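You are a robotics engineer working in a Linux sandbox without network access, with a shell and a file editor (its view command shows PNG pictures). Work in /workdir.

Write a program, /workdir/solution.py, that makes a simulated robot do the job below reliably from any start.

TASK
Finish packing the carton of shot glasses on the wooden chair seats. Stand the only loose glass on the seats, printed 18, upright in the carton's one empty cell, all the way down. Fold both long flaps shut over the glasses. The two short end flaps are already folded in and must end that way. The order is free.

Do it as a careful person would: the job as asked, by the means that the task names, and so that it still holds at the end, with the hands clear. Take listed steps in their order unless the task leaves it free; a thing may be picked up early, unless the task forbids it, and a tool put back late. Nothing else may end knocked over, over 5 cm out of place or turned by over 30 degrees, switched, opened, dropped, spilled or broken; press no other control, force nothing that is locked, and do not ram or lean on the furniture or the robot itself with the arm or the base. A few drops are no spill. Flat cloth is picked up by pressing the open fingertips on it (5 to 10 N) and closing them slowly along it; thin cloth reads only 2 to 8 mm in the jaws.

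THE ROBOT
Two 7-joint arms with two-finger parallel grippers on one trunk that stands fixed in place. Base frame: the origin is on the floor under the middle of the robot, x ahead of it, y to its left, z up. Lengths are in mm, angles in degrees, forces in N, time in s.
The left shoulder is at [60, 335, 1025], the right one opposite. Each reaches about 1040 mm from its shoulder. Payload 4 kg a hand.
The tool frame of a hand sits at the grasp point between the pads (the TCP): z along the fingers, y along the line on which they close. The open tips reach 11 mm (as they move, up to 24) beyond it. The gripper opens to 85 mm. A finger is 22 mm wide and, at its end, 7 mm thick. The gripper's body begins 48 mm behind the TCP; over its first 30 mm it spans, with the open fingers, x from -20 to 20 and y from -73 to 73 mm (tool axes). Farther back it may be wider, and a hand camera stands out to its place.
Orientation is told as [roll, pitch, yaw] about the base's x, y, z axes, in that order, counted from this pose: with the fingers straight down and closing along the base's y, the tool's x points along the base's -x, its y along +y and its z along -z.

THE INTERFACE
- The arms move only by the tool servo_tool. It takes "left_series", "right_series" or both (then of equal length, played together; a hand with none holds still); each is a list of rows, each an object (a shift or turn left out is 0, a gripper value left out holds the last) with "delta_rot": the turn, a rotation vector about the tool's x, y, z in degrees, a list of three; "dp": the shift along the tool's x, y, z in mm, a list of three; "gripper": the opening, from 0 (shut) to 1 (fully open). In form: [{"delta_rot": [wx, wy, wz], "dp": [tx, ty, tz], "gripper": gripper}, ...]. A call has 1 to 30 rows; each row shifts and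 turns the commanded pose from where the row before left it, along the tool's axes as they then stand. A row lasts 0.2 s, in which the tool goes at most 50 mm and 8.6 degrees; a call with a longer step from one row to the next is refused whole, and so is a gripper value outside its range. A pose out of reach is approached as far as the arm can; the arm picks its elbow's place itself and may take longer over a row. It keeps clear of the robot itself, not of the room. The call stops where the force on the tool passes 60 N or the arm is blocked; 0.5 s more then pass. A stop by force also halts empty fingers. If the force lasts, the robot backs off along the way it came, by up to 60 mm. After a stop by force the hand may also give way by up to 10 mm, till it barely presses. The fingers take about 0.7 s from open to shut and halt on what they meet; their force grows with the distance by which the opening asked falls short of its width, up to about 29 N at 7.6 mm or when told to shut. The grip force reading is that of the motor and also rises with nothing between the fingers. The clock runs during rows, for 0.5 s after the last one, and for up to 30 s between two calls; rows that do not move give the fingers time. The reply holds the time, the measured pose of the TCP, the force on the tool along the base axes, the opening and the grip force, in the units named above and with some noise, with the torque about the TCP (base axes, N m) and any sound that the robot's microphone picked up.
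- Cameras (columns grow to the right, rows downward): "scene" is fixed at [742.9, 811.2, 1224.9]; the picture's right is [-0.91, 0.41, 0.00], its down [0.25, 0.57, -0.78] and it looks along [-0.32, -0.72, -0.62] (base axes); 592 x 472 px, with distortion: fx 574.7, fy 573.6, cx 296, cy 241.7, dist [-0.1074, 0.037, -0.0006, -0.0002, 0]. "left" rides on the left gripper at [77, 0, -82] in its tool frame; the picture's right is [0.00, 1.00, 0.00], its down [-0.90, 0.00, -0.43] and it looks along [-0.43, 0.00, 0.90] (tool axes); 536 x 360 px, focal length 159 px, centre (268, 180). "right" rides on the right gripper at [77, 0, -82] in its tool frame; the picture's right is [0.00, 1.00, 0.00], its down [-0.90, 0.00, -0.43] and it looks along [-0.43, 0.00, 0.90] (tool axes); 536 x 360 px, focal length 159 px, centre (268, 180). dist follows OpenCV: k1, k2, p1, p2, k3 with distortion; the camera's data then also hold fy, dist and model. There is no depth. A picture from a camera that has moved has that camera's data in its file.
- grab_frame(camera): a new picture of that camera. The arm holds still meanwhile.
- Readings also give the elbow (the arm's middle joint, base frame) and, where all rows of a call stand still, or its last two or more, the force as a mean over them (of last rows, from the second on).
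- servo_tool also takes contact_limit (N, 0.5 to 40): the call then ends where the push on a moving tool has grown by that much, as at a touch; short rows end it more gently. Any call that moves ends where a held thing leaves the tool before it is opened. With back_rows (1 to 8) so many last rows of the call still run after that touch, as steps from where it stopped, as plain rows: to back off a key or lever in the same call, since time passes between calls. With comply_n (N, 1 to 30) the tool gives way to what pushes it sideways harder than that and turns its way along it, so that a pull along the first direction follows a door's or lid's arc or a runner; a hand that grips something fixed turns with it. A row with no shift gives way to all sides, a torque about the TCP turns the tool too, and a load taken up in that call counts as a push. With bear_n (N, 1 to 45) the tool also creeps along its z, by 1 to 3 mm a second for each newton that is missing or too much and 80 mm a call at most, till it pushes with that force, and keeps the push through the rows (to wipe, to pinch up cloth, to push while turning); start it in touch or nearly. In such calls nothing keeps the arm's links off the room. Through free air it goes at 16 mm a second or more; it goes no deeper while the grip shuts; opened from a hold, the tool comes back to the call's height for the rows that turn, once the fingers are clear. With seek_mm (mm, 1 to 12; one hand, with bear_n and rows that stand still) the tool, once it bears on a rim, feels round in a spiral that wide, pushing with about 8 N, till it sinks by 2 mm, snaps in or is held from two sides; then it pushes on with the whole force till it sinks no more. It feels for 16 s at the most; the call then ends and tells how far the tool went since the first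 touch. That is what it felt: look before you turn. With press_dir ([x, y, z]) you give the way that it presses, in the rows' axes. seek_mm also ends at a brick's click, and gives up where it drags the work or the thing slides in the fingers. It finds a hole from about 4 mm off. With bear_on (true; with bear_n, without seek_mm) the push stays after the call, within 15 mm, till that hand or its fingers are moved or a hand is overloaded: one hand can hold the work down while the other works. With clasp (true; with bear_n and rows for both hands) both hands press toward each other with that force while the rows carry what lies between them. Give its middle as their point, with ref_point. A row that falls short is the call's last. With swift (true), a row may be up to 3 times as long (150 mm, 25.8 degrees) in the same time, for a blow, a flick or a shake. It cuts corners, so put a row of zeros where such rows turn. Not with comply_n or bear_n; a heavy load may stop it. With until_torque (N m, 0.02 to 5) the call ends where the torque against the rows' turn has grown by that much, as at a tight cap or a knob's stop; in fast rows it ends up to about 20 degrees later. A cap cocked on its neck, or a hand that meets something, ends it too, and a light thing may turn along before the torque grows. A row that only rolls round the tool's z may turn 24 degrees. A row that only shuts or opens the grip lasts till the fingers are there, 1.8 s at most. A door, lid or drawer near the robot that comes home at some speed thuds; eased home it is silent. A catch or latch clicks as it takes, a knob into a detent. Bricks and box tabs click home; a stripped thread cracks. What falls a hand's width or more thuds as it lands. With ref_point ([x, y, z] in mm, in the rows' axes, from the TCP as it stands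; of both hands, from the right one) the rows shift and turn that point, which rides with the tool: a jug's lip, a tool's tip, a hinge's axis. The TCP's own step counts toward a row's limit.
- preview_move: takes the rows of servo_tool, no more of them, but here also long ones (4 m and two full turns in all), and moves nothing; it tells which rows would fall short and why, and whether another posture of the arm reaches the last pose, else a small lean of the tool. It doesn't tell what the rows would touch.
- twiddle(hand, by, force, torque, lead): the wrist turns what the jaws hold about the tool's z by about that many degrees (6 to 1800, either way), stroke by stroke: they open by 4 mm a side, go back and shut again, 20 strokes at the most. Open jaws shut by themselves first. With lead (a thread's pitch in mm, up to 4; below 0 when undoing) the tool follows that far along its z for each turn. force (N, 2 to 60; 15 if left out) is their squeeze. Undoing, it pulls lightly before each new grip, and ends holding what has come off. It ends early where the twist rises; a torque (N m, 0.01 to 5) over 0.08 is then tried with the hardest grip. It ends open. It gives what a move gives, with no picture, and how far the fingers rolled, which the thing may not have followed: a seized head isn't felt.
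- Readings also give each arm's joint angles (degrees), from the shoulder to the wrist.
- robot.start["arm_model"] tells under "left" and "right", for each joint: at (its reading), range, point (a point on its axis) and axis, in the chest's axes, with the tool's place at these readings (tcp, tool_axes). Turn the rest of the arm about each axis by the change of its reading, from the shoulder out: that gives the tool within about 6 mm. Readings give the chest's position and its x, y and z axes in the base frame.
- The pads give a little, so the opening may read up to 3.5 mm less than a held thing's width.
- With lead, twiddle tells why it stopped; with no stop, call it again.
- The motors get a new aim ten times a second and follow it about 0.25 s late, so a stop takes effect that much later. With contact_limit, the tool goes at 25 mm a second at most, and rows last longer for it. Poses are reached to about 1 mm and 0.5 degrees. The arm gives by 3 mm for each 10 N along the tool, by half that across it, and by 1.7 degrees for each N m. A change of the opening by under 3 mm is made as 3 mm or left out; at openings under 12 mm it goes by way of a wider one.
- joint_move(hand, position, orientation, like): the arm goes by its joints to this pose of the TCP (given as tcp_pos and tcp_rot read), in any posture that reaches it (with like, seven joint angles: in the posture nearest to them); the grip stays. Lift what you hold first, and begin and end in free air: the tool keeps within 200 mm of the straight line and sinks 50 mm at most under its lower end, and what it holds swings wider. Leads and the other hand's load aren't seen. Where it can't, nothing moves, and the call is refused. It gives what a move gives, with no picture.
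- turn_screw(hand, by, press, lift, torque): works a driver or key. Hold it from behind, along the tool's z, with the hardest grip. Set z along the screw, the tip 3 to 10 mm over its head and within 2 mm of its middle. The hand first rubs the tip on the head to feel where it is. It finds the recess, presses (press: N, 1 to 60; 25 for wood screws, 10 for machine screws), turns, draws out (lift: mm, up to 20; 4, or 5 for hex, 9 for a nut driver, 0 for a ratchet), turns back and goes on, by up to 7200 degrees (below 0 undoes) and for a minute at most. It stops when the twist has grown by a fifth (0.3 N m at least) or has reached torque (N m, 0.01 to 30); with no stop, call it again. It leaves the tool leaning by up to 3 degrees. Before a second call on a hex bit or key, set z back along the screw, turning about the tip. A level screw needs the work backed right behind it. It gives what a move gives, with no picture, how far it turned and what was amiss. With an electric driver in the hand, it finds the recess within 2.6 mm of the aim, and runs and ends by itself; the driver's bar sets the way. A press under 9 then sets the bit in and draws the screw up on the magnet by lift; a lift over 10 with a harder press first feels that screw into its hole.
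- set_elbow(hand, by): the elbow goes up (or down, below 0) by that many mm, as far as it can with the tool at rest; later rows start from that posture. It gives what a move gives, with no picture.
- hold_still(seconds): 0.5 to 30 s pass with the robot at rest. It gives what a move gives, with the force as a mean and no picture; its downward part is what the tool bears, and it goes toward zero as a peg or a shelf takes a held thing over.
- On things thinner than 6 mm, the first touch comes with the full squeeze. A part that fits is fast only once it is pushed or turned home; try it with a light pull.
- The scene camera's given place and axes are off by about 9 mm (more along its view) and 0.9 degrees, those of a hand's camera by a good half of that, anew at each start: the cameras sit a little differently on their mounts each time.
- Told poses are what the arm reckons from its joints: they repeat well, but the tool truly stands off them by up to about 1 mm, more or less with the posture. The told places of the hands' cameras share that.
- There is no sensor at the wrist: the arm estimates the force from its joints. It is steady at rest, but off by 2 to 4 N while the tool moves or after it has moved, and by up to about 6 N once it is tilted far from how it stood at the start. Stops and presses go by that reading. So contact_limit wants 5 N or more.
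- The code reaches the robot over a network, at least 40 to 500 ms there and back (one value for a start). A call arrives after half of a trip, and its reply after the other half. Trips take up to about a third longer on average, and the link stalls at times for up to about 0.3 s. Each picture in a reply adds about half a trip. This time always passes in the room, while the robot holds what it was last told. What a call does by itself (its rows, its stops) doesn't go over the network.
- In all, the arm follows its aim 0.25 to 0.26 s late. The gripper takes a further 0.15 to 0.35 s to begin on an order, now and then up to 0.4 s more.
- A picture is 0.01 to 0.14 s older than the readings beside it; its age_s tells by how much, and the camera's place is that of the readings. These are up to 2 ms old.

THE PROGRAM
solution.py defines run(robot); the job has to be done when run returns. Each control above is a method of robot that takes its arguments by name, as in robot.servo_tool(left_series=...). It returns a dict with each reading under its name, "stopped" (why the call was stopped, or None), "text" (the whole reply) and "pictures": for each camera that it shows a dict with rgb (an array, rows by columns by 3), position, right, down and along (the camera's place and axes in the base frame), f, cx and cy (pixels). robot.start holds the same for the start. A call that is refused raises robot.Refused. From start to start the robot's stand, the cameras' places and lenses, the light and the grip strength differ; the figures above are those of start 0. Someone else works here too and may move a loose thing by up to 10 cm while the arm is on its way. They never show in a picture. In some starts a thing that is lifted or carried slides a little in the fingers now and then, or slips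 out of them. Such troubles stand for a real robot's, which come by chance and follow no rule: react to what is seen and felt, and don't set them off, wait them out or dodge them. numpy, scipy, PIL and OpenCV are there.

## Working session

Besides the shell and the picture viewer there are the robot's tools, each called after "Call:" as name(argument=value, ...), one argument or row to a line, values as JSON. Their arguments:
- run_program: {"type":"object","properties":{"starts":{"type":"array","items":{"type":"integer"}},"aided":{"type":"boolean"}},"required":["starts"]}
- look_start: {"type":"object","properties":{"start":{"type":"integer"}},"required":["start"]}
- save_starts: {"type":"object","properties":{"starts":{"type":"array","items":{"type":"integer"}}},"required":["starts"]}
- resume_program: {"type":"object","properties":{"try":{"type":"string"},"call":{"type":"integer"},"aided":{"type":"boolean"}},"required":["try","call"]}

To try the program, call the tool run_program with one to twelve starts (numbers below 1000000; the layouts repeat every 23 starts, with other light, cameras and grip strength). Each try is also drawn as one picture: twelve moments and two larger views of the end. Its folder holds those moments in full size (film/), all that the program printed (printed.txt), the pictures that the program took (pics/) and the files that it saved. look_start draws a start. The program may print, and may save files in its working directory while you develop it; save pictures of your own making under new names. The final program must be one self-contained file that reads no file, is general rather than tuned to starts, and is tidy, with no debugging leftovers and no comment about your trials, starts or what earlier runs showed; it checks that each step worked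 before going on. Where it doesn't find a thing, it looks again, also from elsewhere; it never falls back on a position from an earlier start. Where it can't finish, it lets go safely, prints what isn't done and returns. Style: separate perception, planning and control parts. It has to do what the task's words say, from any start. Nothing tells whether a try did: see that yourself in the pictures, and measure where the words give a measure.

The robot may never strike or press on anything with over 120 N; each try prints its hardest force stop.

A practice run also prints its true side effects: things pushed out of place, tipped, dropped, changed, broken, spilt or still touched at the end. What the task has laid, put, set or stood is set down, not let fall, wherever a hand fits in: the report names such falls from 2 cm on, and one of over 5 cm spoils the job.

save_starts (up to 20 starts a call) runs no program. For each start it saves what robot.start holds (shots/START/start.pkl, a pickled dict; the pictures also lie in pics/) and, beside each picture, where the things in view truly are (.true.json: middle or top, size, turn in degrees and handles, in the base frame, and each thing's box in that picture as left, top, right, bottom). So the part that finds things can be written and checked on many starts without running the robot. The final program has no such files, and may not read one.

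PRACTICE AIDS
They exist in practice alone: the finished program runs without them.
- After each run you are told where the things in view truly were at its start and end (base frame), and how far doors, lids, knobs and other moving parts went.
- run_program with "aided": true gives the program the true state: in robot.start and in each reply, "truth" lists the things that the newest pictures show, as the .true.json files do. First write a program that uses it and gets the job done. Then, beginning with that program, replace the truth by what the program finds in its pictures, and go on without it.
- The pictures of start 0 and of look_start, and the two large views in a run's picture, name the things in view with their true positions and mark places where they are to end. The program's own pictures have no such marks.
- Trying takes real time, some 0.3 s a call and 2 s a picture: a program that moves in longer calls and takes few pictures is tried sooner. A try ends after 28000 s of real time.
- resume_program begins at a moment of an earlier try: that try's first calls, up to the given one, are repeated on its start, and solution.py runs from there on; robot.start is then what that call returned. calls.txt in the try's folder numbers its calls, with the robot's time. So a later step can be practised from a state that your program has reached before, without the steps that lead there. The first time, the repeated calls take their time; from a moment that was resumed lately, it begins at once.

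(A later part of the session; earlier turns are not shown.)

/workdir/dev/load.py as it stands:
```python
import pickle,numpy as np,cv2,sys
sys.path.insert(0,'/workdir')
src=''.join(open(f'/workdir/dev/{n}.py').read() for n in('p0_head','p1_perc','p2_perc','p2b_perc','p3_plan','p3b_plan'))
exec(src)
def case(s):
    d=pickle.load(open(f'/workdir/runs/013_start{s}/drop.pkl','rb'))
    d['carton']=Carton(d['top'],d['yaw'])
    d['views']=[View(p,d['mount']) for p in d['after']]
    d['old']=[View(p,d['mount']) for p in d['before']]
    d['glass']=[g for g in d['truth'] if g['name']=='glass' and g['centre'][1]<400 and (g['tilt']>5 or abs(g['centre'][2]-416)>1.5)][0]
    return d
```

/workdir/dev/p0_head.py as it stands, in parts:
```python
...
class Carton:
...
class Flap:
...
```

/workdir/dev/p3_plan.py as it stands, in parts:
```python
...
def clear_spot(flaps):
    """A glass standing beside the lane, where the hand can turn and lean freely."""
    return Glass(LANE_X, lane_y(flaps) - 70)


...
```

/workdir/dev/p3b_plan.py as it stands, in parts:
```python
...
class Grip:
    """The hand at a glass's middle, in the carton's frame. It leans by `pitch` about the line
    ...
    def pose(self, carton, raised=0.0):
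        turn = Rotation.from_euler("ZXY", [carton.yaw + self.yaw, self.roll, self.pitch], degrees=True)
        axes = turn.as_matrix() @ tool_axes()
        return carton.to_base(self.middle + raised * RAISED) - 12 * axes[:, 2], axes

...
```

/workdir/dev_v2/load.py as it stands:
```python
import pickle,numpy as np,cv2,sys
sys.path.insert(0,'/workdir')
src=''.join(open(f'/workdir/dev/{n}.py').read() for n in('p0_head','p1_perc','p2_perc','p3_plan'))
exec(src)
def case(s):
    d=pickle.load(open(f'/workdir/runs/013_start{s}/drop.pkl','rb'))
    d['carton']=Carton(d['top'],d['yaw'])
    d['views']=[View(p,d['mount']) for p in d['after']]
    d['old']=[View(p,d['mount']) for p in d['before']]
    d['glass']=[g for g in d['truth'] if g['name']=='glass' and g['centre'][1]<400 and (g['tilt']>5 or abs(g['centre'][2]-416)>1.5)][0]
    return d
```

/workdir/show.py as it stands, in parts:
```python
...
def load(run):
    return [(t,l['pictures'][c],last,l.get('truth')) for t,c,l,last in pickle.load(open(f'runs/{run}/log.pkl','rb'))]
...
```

```bash
cd /workdir; python3 - <<'E'
import pickle
for s,n in((4,26),(12,20)):
  log=pickle.load(open(f'/workdir/runs/026_start{s}/log.pkl','rb'))
  print(s)
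  for i,(k,tag,r) in list(enumerate(log))[-n:]:
    if 'right_elbow' in r and k!='grab_frame': print(i+1,tag[:9],[round(x) for x in r['right_tcp_pos']],[round(x) for x in r['right_tcp_rot']],'J',[round(x) for x in r['right_joint angles']],'E',[round(x) for x in r['right_elbow']],(r['stopped'] or '')[:60])
    elif k=='preview_move': print(i+1,r['text'][:100])
E
```

```text
4
113 move<at<s [400, -171, 600] [0, 0, 0] J [38, 63, 17, 118, 90, -15, 60] E [361, -105, 1215] 
115 move<at<s [519, -50, 600] [0, 0, 0] J [53, 74, 39, 85, 120, -44, 11] E [308, -10, 1139] 
117 move<at<s [470, 80, 671] [0, 0, 0] J [67, 70, 45, 78, 126, -54, -10] E [220, 33, 1166] 
119 move<shoo [445, -92, 601] [0, 0, 0] J [53, 68, 32, 104, 110, -32, 28] E [300, -22, 1181] 
120 move<at<s [446, -92, 488] [0, 0, 0] J [49, 82, 26, 95, 100, -26, 34] E [337, -19, 1084] 
122 move<at<s [445, -162, 489] [0, 0, 40] J [36, 79, 17, 101, 91, -17, 97] E [400, -94, 1102] 
124 move<at<s [446, -163, 489] [0, 0, -110] J [37, 80, 18, 101, 92, -18, -55] E [395, -87, 1100] 
126 move<at<s [445, -163, 489] [0, 0, 160] J [36, 79, 18, 101, 89, -18, -142] E [397, -89, 1100] 
128 move<at<s [445, -93, 489] [0, 0, 180] J [46, 80, 22, 94, 105, -22, -149] E [350, -33, 1092] 
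130 move<at<s [446, -162, 490] [0, 0, -50] J [24, 78, 1, 100, 153, -2, -46] E [439, -169, 1113] 
132 move<regr [446, -179, 479] [0, 0, 0] J [21, 79, 0, 101, 175, 0, -16] E [447, -184, 1103] 
133 every row is in reach
134 swing<reg [445, -178, 479] [0, 0, -90] J [21, 79, 0, 101, 123, 0, -55] E [447, -186, 1103] 
135 raise_elb [445, -178, 479] [0, 0, -90] J [21, 79, 0, 101, 123, 0, -55] E [447, -186, 1103] 
136 swing<reg [445, -178, 480] [0, 0, 180] J [9, 82, -17, 100, 95, 16, -107] E [471, -269, 1089] 
137 raise_elb [445, -178, 480] [0, 0, 180] J [13, 80, -11, 100, 94, 11, -109] E [465, -239, 1097] 
138 swing<reg [448, -175, 483] [0, 0, 100] J [-13, 98, -51, 99, 108, 54, -175] E [466, -430, 973] stopped in row 12 (right hand): the arm was blocked; the com
12
411 set_openi [438, -163, 415] [0, -48, 0] J [44, 110, -3, 104, 146, 77, -20] E [350, -60, 883] 
412 swing<reg [438, -179, 470] [0, -48, 0] J [42, 104, -2, 115, 148, 81, -24] E [365, -59, 922] 
413 raise_elb [437, -179, 470] [0, -48, 0] J [42, 104, -2, 114, 148, 81, -24] E [364, -58, 921] 
414 swing<reg [439, -179, 474] [0, -32, 0] J [34, 92, 0, 118, 159, 59, -19] E [410, -97, 1008] 
415 raise_elb [439, -179, 474] [0, -32, 0] J [34, 92, 0, 118, 159, 60, -19] E [410, -96, 1008] 
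416 swing<reg [443, -179, 477] [0, -16, 0] J [25, 83, -2, 113, 162, 31, -8] E [441, -159, 1077] 
417 raise_elb [443, -179, 478] [0, -16, 0] J [25, 83, -2, 113, 162, 31, -8] E [441, -158, 1077] 
418 swing<reg [446, -178, 480] [0, 0, 0] J [21, 79, 0, 100, 151, 0, 7] E [447, -184, 1104] 
419 raise_elb [446, -179, 481] [0, 0, 0] J [22, 79, 0, 101, 151, 0, 7] E [446, -184, 1105] 
420 swing<reg [446, -178, 480] [0, 0, -45] J [22, 79, 1, 100, 126, -1, -13] E [445, -179, 1104] 
421 raise_elb [446, -178, 480] [0, 0, -45] J [22, 79, 1, 101, 126, -1, -13] E [445, -180, 1104] 
422 swing<reg [446, -178, 481] [0, 0, -90] J [22, 79, 0, 101, 118, 0, -49] E [446, -182, 1105] 
423 raise_elb [446, -178, 481] [0, 0, -90] J [22, 79, 0, 101, 117, 0, -49] E [446, -183, 1105] 
424 swing<reg [446, -180, 480] [0, 0, -135] J [24, 79, 4, 101, 93, -4, -71] E [439, -166, 1104] 
425 raise_elb [446, -180, 480] [0, 0, -135] J [24, 79, 4, 101, 93, -4, -71] E [439, -166, 1104] 
426 swing<reg [438, -135, 480] [0, 15, -135] J [-6, 92, -36, 109, 140, 38, -90] E [478, -378, 1013] 
427 raise_elb [438, -135, 480] [0, 15, -135] J [14, 83, -11, 110, 172, 26, -142] E [466, -234, 1079] 
428 swing<reg [432, -92, 479] [0, 29, -135] J [1, 95, -26, 114, 175, 50, -126] E [479, -328, 991] 
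429 raise_elb [432, -91, 479] [0, 29, -135] J [1, 95, -26, 114, 175, 50, -126] E [479, -328, 991] 
430 swing<reg [444, -75, 487] [3, 37, -133] J [-18, 113, -45, 114, 175, 60, -90] E [427, -459, 865] stopped in row 2 (right hand): the arm was blocked (upper ar
```

View /workdir/runs/026_start12/film.png

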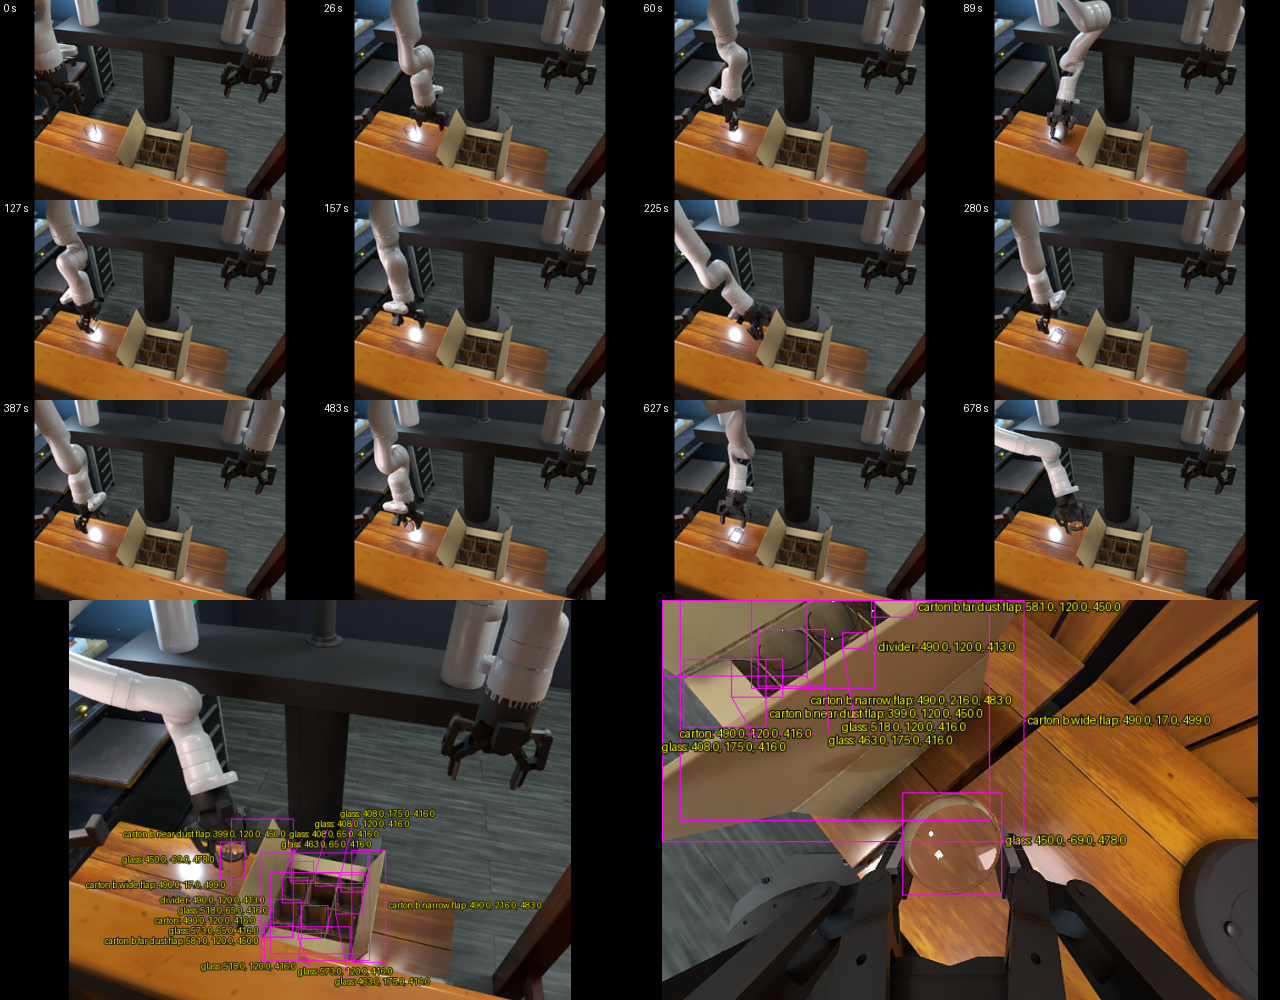

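```bash
cd /workdir && cp -r dev dev_v3; cat > dev/t_ik.py <<'E'
exec(open('/workdir/dev/load.py').read())
import time
class Arm:
    def __init__(self, start, name):
        self.model = {key: np.array(value) for key, value in start["arm_model"][name].items()}
        self.chest = np.array(start["chest position"]), np.array(start["chest axes"]).T
    def tool(self, angles, upto=7, p=None):
        model = self.model
        turns = Rotation.from_rotvec((angles - model["at"])[:, None] * model["axis"], degrees=True).as_matrix()
        position, axes = model["tcp"] if p is None else p, model["tool_axes"].T
        for turn, point in zip(turns[:upto][::-1], model["point"][:upto][::-1]):
            position, axes = point + turn @ (position - point), turn @ axes
        return self.chest[0] + self.chest[1] @ position, self.chest[1] @ axes
    def posture(self, pose, guess):
        def misses(angles):
            position, axes = self.tool(angles)
            return np.r_[position - pose[0], 300 * (axes - pose[1]).ravel(), 0.1 * angles[2], 0.03 * angles[6]]
        low, high = (self.model["range"] + [15, -15]).T
        fit = least_squares(misses, np.clip(guess, low, high), bounds=(low, high))
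        return fit.x, np.abs(fit.fun[:12]).max()
if __name__=='__main__':
  fl={-1:Flap(-1,100,112),1:Flap(1,66.5,112)}
  for s,top in((3,[540,70,451.]),(4,[490,120,451.])):
    st=pickle.load(open(f'/workdir/shots/{s}/start.pkl','rb')); arm=Arm(st,'right'); c=Carton(np.array(top),0.)
    print('check',arm.tool(np.array(st['right_joint angles']))[0].round(),st['right_tcp_pos'])
    sp=clear_spot(fl).middle; t=time.time()
    for yaw,roll,pitch,y in[(15,0,0,0),(0,0,0,0),(-90,0,0,0),(-180,0,0,0),(-270,0,0,0),(-345,0,0,0),(0,0,-16,0),(0,0,-50,0),(-180,0,16,0),(-180,0,55,0),(-270,0,36,0),(-270,0,-36,170),(-135,0,44,90),(-305,10,36,0),(-345,0,-40,0),(0,20,0,130),(-180,-20,0,130),(-315,0,-54,160)]:
        g=Grip(sp+[0,y,0],yaw,roll,pitch)
        q,e=arm.posture(g.pose(c,1.0),[20,80,0,100,yaw+165,-pitch,0])
        print(yaw,roll,pitch,q.round().astype(int),round(e,1),'E',arm.tool(q,3,arm.model['point'][3])[0].round())
    print(time.time()-t)
E
python3 dev/t_ik.py
```

```text
check [ 529. -129.  748.] [528.1, -128.6, 747.5]
15 0 0 [ 14  79   2  95 160  -6  21] 0.0 E [ 462. -232. 1102.]
0 0 0 [ 14  79   2  95 160  -6   6] 0.0 E [ 462. -232. 1102.]
-90 0 0 [ 7 80 -8 94 54 10 28] 0.0 E [ 472. -283. 1098.]
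-180 0 0 [ 14  79   1  95 -12   6  -2] 0.0 E [ 463. -237. 1102.]
-270 0 0 [   7   80   -8   94 -126  -10   27] 0.0 E [ 471. -283. 1099.]
-345 0 0 [  11   80   -2   95 -160   -6  -17] 0.0 E [ 467. -254. 1102.]
0 0 -16 [ 11  82  -6 108 160  28   8] 0.0 E [ 470. -257. 1084.]
0 0 -50 [ 25 104  -2 114 160  86 -14] 0.0 E [ 431. -161.  921.]
-180 0 16 [ 15  82  -1 109 -11 -26  -4] 0.0 E [ 463. -226. 1086.]
-180 0 55 [ 27 108  -2 112 -22 -92 -15] 0.0 E [ 420. -157.  893.]
-270 0 36 [  33   90   -1   71 -137  -49   20] 0.0 E [ 417. -107. 1025.]
-270 0 -36 [ 10  88   0  88 -95  35  -7] 0.0 E [ 474. -260. 1042.]
-135 0 44 [  8  96   2 110  28 -67  15] 0.0 E [ 475. -275.  981.]
-305 10 36 [  19   99   -7   39 -160  -78   27] 0.0 E [ 454. -198.  958.]
-345 0 -40 [ -32  110  -23  115 -160   70   50] 25.4 E [ 392. -545.  881.]
0 20 0 [  2  85 -19  91 160  -3  16] 0.0 E [ 479. -318. 1065.]
-180 -20 0 [  2  85 -19  91 -16   3  13] 0.0 E [ 479. -320. 1064.]
-315 0 -54 [  18  102    1  106 -158   80   11] 0.0 E [ 451. -206.  934.]
0.36423754692077637
check [ 531. -116.  762.] [530.7, -115.8, 761.2]
15 0 0 [ 21  79   0 101 160   0  14] 0.0 E [ 447. -186. 1104.]
0 0 0 [ 21  79   0 101 159   0   0] 0.0 E [ 447. -186. 1104.]
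-90 0 0 [ 21  79   0 101  69   0   0] 0.0 E [ 448. -187. 1104.]
-180 0 0 [ 21  79   0 101 -21   0   0] 0.0 E [ 447. -186. 1104.]
-270 0 0 [  21   79    0  101 -111    0    0] 0.0 E [ 447. -185. 1104.]
-345 0 0 [  21   79    0  101 -160    0  -26] 0.0 E [ 447. -186. 1104.]
0 0 -16 [ 23  83  -4 113 160  32  -4] 0.0 E [ 446. -173. 1078.]
0 0 -50 [ 43 105  -3 115 147  84 -24] 0.0 E [363. -60. 915.]
-180 0 16 [ 25  83  -2 113 -17 -31 -10] 0.0 E [ 440. -158. 1079.]
-180 0 55 [ 45 109  -3 112 -37 -89 -25] 0.0 E [343. -51. 889.]
-270 0 36 [  41   90   -1   73 -142  -49   16] 0.0 E [ 383.  -60. 1028.]
-270 0 -36 [  19   88    0   95 -112   37    4] 0.0 E [ 459. -199. 1042.]
-135 0 44 [ 22  99   2 115  18 -76  12] 0.0 E [ 449. -183.  961.]
-305 10 36 [  24   97  -10   49 -160  -73   20] 0.0 E [ 444. -166.  978.]
-345 0 -40 [ -23  111  -18  120 -160   79   42] 38.0 E [ 421. -487.  876.]
0 20 0 [  8  86 -22  97 160   6  11] 0.0 E [ 476. -278. 1060.]
-180 -20 0 [ 10  85 -19  97   8  -5 -19] 0.0 E [ 473. -264. 1065.]
-315 0 -54 [  11  108  -17  108 -160   79   34] 0.1 E [ 455. -262.  898.]
0.2754342555999756
```

```bash
cd /workdir; ls; cat build.sh; wc -l dev/*.py; cat dev/p0_head.py
```

```text
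__pycache__
build.sh
dev
dev_v1
dev_v2
dev_v3
mont.py
pics
rep.py
runs
shots
show.py
solution.py
start0
summ.py
v
#!/bin/bash
cd /workdir; cat dev/p0_head.py dev/p1_perc.py dev/p2_perc.py dev/p2b_perc.py dev/p3_plan.py dev/p3b_plan.py dev/p4_ctrl.py dev/p5_job.py > solution.py
[ -n "$1" -a "$1" != final ] && cat dev/$1 >> solution.py
[ "$1" = final ] || cat dev/p9_dev.py >> solution.py
python3 -m py_compile solution.py
    8 dev/cache.py
   17 dev/e1.py
   32 dev/e2.py
   31 dev/e3.py
   51 dev/e4.py
   18 dev/lampgap.py
   46 dev/lib0.py
   11 dev/load.py
   20 dev/lying.py
  111 dev/p0_head.py
  220 dev/p1_perc.py
  113 dev/p2_perc.py
   80 dev/p2b_perc.py
  123 dev/p3_plan.py
  115 dev/p3b_plan.py
  123 dev/p4_ctrl.py
  367 dev/p5_job.py
   31 dev/p8_drop.py
   37 dev/p8_fall.py
   49 dev/p8_lay.py
   21 dev/p8_prev.py
   11 dev/p8_resume.py
   23 dev/p8_scen.py
   36 dev/p9_dev.py
   25 dev/sets.py
   15 dev/t1.py
   19 dev/t2.py
   25 dev/t3.py
   11 dev/t4.py
   36 dev/t5.py
   19 dev/t_cover.py
   23 dev/t_fit.py
    7 dev/t_fit2.py
    9 dev/t_fit3.py
   31 dev/t_ik.py
   14 dev/t_plan.py
   10 dev/t_print.py
    5 dev/v1.py
 1943 total
"""Stand the loose shot glass in the carton's empty cell, then fold both long flaps shut.

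Lengths are in mm and angles in degrees, in the robot's base frame unless said otherwise.
The parts are: geometry, perception, planning, control, and the job that joins them.
"""
from dataclasses import astuple, dataclass, replace
from itertools import product

import cv2
import numpy as np
from scipy.optimize import least_squares
from scipy.spatial.transform import Rotation

# Sizes of the product. The carton's frame has its origin in the middle of its open top,
# x along the long flaps' hinges and z up.
GLASS_HEIGHT = 62.0
RIM_RADIUS = 24.7           # to the middle of the glass's wall
FOOT_RADIUS = 21.0
LYING_HEIGHT = 24.0         # of the middle of a glass that lies on its side
RIM_LINE_Z = -1.0           # the rim shows as a dark line this far from the glass's top
UPRIGHT, LYING, UPSIDE_DOWN = 0.0, 88.0, 180.0      # the tilts at which a glass rests
HALF_LENGTH, HALF_WIDTH, CARTON_HEIGHT = 112.0, 84.5, 69.0
CELL_PITCH = 55.0
DIVIDER_Z, PACKED_RIM_Z = -10.0, -4.0
END_FLAP_X = 71.0           # free edge of a folded end flap
HINGE_Y, HINGE_Z = 83.5, 1.0
WIDE_FLAP, NARROW_FLAP = 100.0, 66.5
OPEN_CELLS = [(i * CELL_PITCH, j * CELL_PITCH) for i in (-0.5, 0.5) for j in (-1, 0, 1)]

UP = np.array([0.0, 0.0, 1.0])


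class JobError(Exception):
    """A step failed."""


class Stopped(JobError):
    """The robot ended a move early, could not reach its end, or lost what it held."""


# ======================================================================================
# Geometry
# ======================================================================================

def tool_axes(roll=0.0, pitch=0.0, yaw=0.0):
    """The tool's axes (as columns) at an orientation given as the robot tells it."""
    turn = Rotation.from_euler("xyz", [roll, pitch, yaw], degrees=True).as_matrix()
    return turn @ np.diag([-1.0, 1.0, -1.0])


def yaw_axes(yaw):
    return Rotation.from_euler("z", yaw, degrees=True).as_matrix()


def at_height(point, z):
    return np.array([point[0], point[1], z])


def apart(a, b):
    """Level distance between two points."""
    return float(np.hypot(a[0] - b[0], a[1] - b[1]))


@dataclass(frozen=True)
class Carton:
    top: np.ndarray
    yaw: float

    def to_base(self, local):
        return self.top + np.asarray(local, float) @ yaw_axes(self.yaw).T

    def to_local(self, point):
        return (np.asarray(point, float) - self.top) @ yaw_axes(self.yaw)

    @property
    def seat_z(self):
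        return self.top[2] - CARTON_HEIGHT


@dataclass(frozen=True)
class Flap:
    side: int               # +1 on the carton's left, -1 on its right
    width: float
    angle: float            # 0 is shut, 90 upright

    def point(self, along, radius, angle=None):
        """A point of the flap in the carton's frame, `radius` away from the hinge."""
        a = np.radians(self.angle if angle is None else angle)
        return np.array([along, self.side * (HINGE_Y - radius * np.cos(a)),
                         HINGE_Z + radius * np.sin(a)])


@dataclass(frozen=True)
class Glass:
    """A glass at rest on the seat, in the carton's frame. Its axis, from foot to rim, leans
    by `tilt` toward `heading`."""
    x: float
    y: float
    tilt: float = UPRIGHT
    heading: float = 0.0

    @property
    def middle(self):
        height = LYING_HEIGHT if self.tilt == LYING else GLASS_HEIGHT / 2
        return np.array([self.x, self.y, height - CARTON_HEIGHT])

    @property
    def axis(self):
        return Rotation.from_euler("ZY", [self.heading, self.tilt], degrees=True).apply(UP)
```

```bash
cd /workdir; cat dev/p3_plan.py dev/p3b_plan.py
```

```text
# ======================================================================================
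# Planning
# ======================================================================================

FULL_OPENING = 85.0
HOLD, LET_GO, OVER_RIM = 25.0, 56.0, 44.0       # openings asked for at the glass
GRIP_DEPTH = 10.0           # the fingertips lie this far under the rim
HAND_HALF_WIDTH = 73.0
WRIST_LENGTH = 310.0        # from the TCP back to where the forearm begins
LANE_X = -45.0
WRIST_END_Y = -335.0        # with the wrist farther right than this, the forearm nears the lamp
HOVER = 35.0                # over the grasp, the open fingers pass above a standing glass
DIAGONAL = -45.0            # only across a cell's corners do the fingers clear the other glasses
MAX_SETTLE = 18.0           # the most that the glass may sink in its cell once it is let go


def tip_reach(opening):
    """How far the fingertips stand beyond the TCP; they advance as they close."""
    return float(np.interp(opening, [0, 28, 51, 64, 85], [24.0, 23.6, 20.8, 18.0, 11.0]))


HOLD_REACH = tip_reach(2 * RIM_RADIUS)
RIM_UNDER_TCP = HOLD_REACH - GRIP_DEPTH


def pose_at(carton, local, yaw=0.0, roll=0.0, pitch=0.0):
    """A pose of the TCP given in the carton's frame."""
    return carton.to_base(local), tool_axes(roll, pitch, carton.yaw + yaw)


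def rest_pose(carton, side):
    """High up on the hand's own side, clear of the carton and of the other hand's work."""
    return pose_at(carton, [-80, side * 240, 300])


def survey_poses(carton):
    """Views of the open carton. The turns and leans show how the camera sits on the hand;
    the first three look straight into the cells."""
    return [pose_at(carton, [40, 0, 160]),
            pose_at(carton, [10, -25, 135], DIAGONAL),
            pose_at(carton, [-10, -65, 145], -100),
            pose_at(carton, [-10, -10, 145], DIAGONAL, pitch=20),
            pose_at(carton, [-20, -10, 155], DIAGONAL, roll=22),
            pose_at(carton, [20, -50, 170], DIAGONAL, pitch=-18)]


def glass_lookouts(carton):
    """Views that between them cover the seats within the right hand's reach."""
    return [pose_at(carton, [-30, -205, 150], DIAGONAL),
            pose_at(carton, [-90, -290, 150]),
            pose_at(carton, [30, -170, 150]),
            pose_at(carton, [-20, -40, 220])]


def carton_lookouts():
    """Views over the space in front of the robot, for when the carton doesn't show."""
    return [(np.array([x, y, 760.0]), tool_axes()) for x, y in ((480, -100), (480, 50), (400, -200))]


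def flap_reach(flap):
    """How far the flap stands out from the carton's middle line, and how high."""
    _, y, z = flap.point(0, flap.width)
    return max(abs(y), HALF_WIDTH) if flap.angle > 90 else HALF_WIDTH, z


def lane_y(flaps):
    return -(flap_reach(flaps[-1])[0] + HAND_HALF_WIDTH + 20)


def lane(carton, flaps):
    """The spot on the seat, beside the right flap, where the hand goes up and down. Farther
    out it stays low, under whatever leans over the seat."""
    return carton.to_base([LANE_X, lane_y(flaps), -CARTON_HEIGHT])


def clear_spot(flaps):
    """A glass standing beside the lane, where the hand can turn and lean freely."""
    return Glass(LANE_X, lane_y(flaps) - 70)


def is_handy(flaps, glass):
    """Whether the glass can be taken by its rim from above, clear of the flap."""
    return glass.tilt == UPRIGHT and glass.y < lane_y(flaps) + 12


def grasp_pose(carton, glass, height=0.0):
    """The pose that takes a standing glass by its rim, or is that high above it. Near the
    lamp the hand leans away, so that the forearm stays off it."""
    back, left = max(0.0, glass.x - LANE_X), max(0.0, WRIST_END_Y - glass.y)
    axes = tool_axes(yaw=carton.yaw)
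    if np.hypot(back, left) > 10:
        lean = np.degrees(np.arcsin(min(np.hypot(back, left) / WRIST_LENGTH, 0.45)))
        axes = tool_axes(pitch=-lean, yaw=carton.yaw - np.degrees(np.arctan2(left, back)))
    top = carton.to_base(glass.middle + GLASS_HEIGHT / 2 * UP)
    return top - RIM_UNDER_TCP * axes[:, 2] + height * UP, axes


def carry_height(carton, flaps):
    """The TCP's height at which a held glass clears the flaps."""
    highest = max(flap_reach(flap)[1] for flap in flaps.values())
    return carton.top[2] + highest + 20 + GLASS_HEIGHT + RIM_UNDER_TCP


def fold_path(carton, flap):
    """Poses that take the shut fingertips down behind a flap and round its hinge till it is
    nearly shut. The last is just over the shut flap."""
    radius = flap.width - 18
    reach = tip_reach(0)

    def behind(angle):
        return flap.point(0, radius, angle) + [0, flap.side * 8 * np.sin(np.radians(angle)), reach + 2]

    out, high = flap_reach(flap)
    if flap.angle > 70:
        start = np.array([0, flap.side * (out + 35), max(high - 18, 8) + reach])
        angles = np.linspace(90, 6, 8)
    else:
        angles = np.linspace(flap.angle + 25, 6, 6)
        start = behind(angles[0])
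    over = at_height(start, flap.width + reach + 20)
    return [pose_at(carton, point) for point in [over, start, *map(behind, angles)]]


# ---- Putting a fallen glass right ----------------------------------------------------

MIDDLE_YAW = -135.0                         # the middle of the wrist's range
RAISED = np.array([0.0, -16.0, 55.0])       # from a grip to clear above it
HAND_BOXES = [((-11, 11), (-50, 50), (-48, 17)),                    # fingers, in the tool's frame
              ((-20, 20), (-73, 73), (-78, -48)),                   # knuckles
              ((-68, 98), (-38, 38), (-130, -74)),                  # body and camera
              ((-47, 90), (-47, 47), (-180, -130)),
              ((-50, 50), (-50, 50), (-WRIST_LENGTH, -180))]
HAND_POINTS = np.array([point for box in HAND_BOXES
                        for point in product(*(np.linspace(*span, 5) for span in box))])


@dataclass(frozen=True)
class Grip:
    """The hand at a glass's middle, in the carton's frame. It leans by `pitch` about the line
    on which it closes, rolls about the level line across that, and yaws."""
    middle: np.ndarray
    yaw: float = 0.0
    roll: float = 0.0
    pitch: float = 0.0

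    def pose(self, carton, raised=0.0):
        turn = Rotation.from_euler("ZXY", [carton.yaw + self.yaw, self.roll, self.pitch], degrees=True)
        axes = turn.as_matrix() @ tool_axes()
        return carton.to_base(self.middle + raised * RAISED) - 12 * axes[:, 2], axes

    def toward(self, other, share):
        return Grip(*(a + share * (b - a) for a, b in zip(astuple(self), astuple(other))))


def hand_room(carton, flaps, grip):
    """The least room that the hand has, at the grip and above it. The seat, whose height is
    well known, and the flap, which gives way, count as farther off than they are. The wrist
    keeps away from the lamp and the backrest."""
    poses = [grip.pose(carton, raised) for raised in (0.0, 1.0)]
    x, y, z = carton.to_local(np.vstack([tcp + HAND_POINTS @ axes.T for tcp, axes in poses])).T
    out, high = flap_reach(flaps[-1])
    to_carton = np.max([np.abs(x) - HALF_LENGTH, -y - np.interp(z, [0, high], [HALF_WIDTH, out - 15]),
                        z - high], axis=0)
    tcp, axes = poses[1]
    wrist_x, wrist_y, _ = carton.to_local(tcp - WRIST_LENGTH * axes[:, 2])
    return min(to_carton.min(), z.min() + CARTON_HEIGHT + 8,
               wrist_y - WRIST_END_Y, wrist_y + 290 - 0.75 * wrist_x, 110 - wrist_x)


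def strain(carton, flaps, grip):
    """Grows with the hand's lean, and steeply as its room or the wrist's range runs out."""
    if abs(grip.pitch) > 62 or (room := hand_room(carton, flaps, grip)) < 0:
        return np.inf
    twist = max(0.0, abs(grip.yaw - MIDDLE_YAW) - 135)
    return grip.pitch ** 2 + 3 * grip.roll ** 2 + 10 * twist ** 2 + 100 * max(0.0, 14 - room) ** 2


def wrist_yaw(yaw):
    return (yaw - MIDDLE_YAW + 180) % 360 - 180 + MIDDLE_YAW


def crosswise(glass):
    """The yaws at which the fingers close across the glass, each with the glass's tilt as
    seen along it."""
    headings = [glass.heading] if glass.tilt == LYING else range(0, 180, 45)
    return [(wrist_yaw(heading + turn), sign * glass.tilt)
            for heading in headings for turn, sign in ((0, 1), (180, -1))]


def regrasp_plans(carton, flaps, glass):
    """Pairs of grips, the easiest first, that take the glass and put it on the clear spot:
    upright, or else lying, at best with its rim toward the robot, to be stood up next.
    A glass that lies along the carton's wall has to be taken by its ends."""
    spot = clear_spot(flaps)
    goals = [(spot, 0)] + [(replace(spot, tilt=LYING, heading=heading), detour)
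                           for heading, detour in ((180, 12000), (135, 12000), (0, 30000), (-45, 30000))]
    options = []
    for (yaw, tilt), pitch in product(crosswise(glass), range(-60, 61, 6)):
        takes = [Grip(glass.middle, yaw, roll, pitch)
                 for roll in ((0, -10, 10, -20, 20) if glass.tilt == LYING else (0,))]
        take = min(takes, key=lambda grip: strain(carton, flaps, grip))
        for goal, detour in goals:
            for goal_yaw, goal_tilt in crosswise(goal):
                put = Grip(goal.middle, goal_yaw, 0.0, (pitch + goal_tilt - tilt + 180) % 360 - 180)
                options.append((take, put, detour))
        if glass.tilt == LYING:
            goal, detour = goals[1]
            options.append((Grip(glass.middle, wrist_yaw(yaw + 90), 0.0, pitch),
                            Grip(goal.middle, wrist_yaw(yaw + 90 + goal.heading - glass.heading)),
                            detour + 8000))
    costs = [detour + strain(carton, flaps, take) + strain(carton, flaps, put)
             for take, put, detour in options]
    return [options[i][:2] for i in np.argsort(costs) if costs[i] < np.inf]


def swing_path(carton, flaps, start, end):
    """Poses from above one grip to above another. The hand yaws only over the clear spot,
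    while it hangs straight."""
    spot = clear_spot(flaps).middle
    stops = [start, Grip(spot, start.yaw), Grip(spot, end.yaw), end]
    return [a.toward(b, share).pose(carton, raised=1.0)
            for a, b in zip(stops, stops[1:]) for share in (0, 1 / 3, 2 / 3, 1)]


def regrasp_path(carton, flaps, take, put):
    """All poses from over the clear spot till the glass is put down."""
    straight = Grip(clear_spot(flaps).middle)
    return [*swing_path(carton, flaps, straight, take), take.pose(carton),
            *swing_path(carton, flaps, take, put), put.pose(carton)]


def close_lookouts(carton, flaps):
    """Low views of the seat from all sides, from the lane and from the clear spot."""
    near, far = lane_y(flaps), clear_spot(flaps).y
    z = GLASS_HEIGHT + RIM_UNDER_TCP + HOVER - CARTON_HEIGHT
    return [pose_at(carton, [LANE_X, y, z], yaw)
            for y, yaw in ((near, 0), (far, 40), (far, -110), (far, -200), (near, -180), (far, -50))]
```

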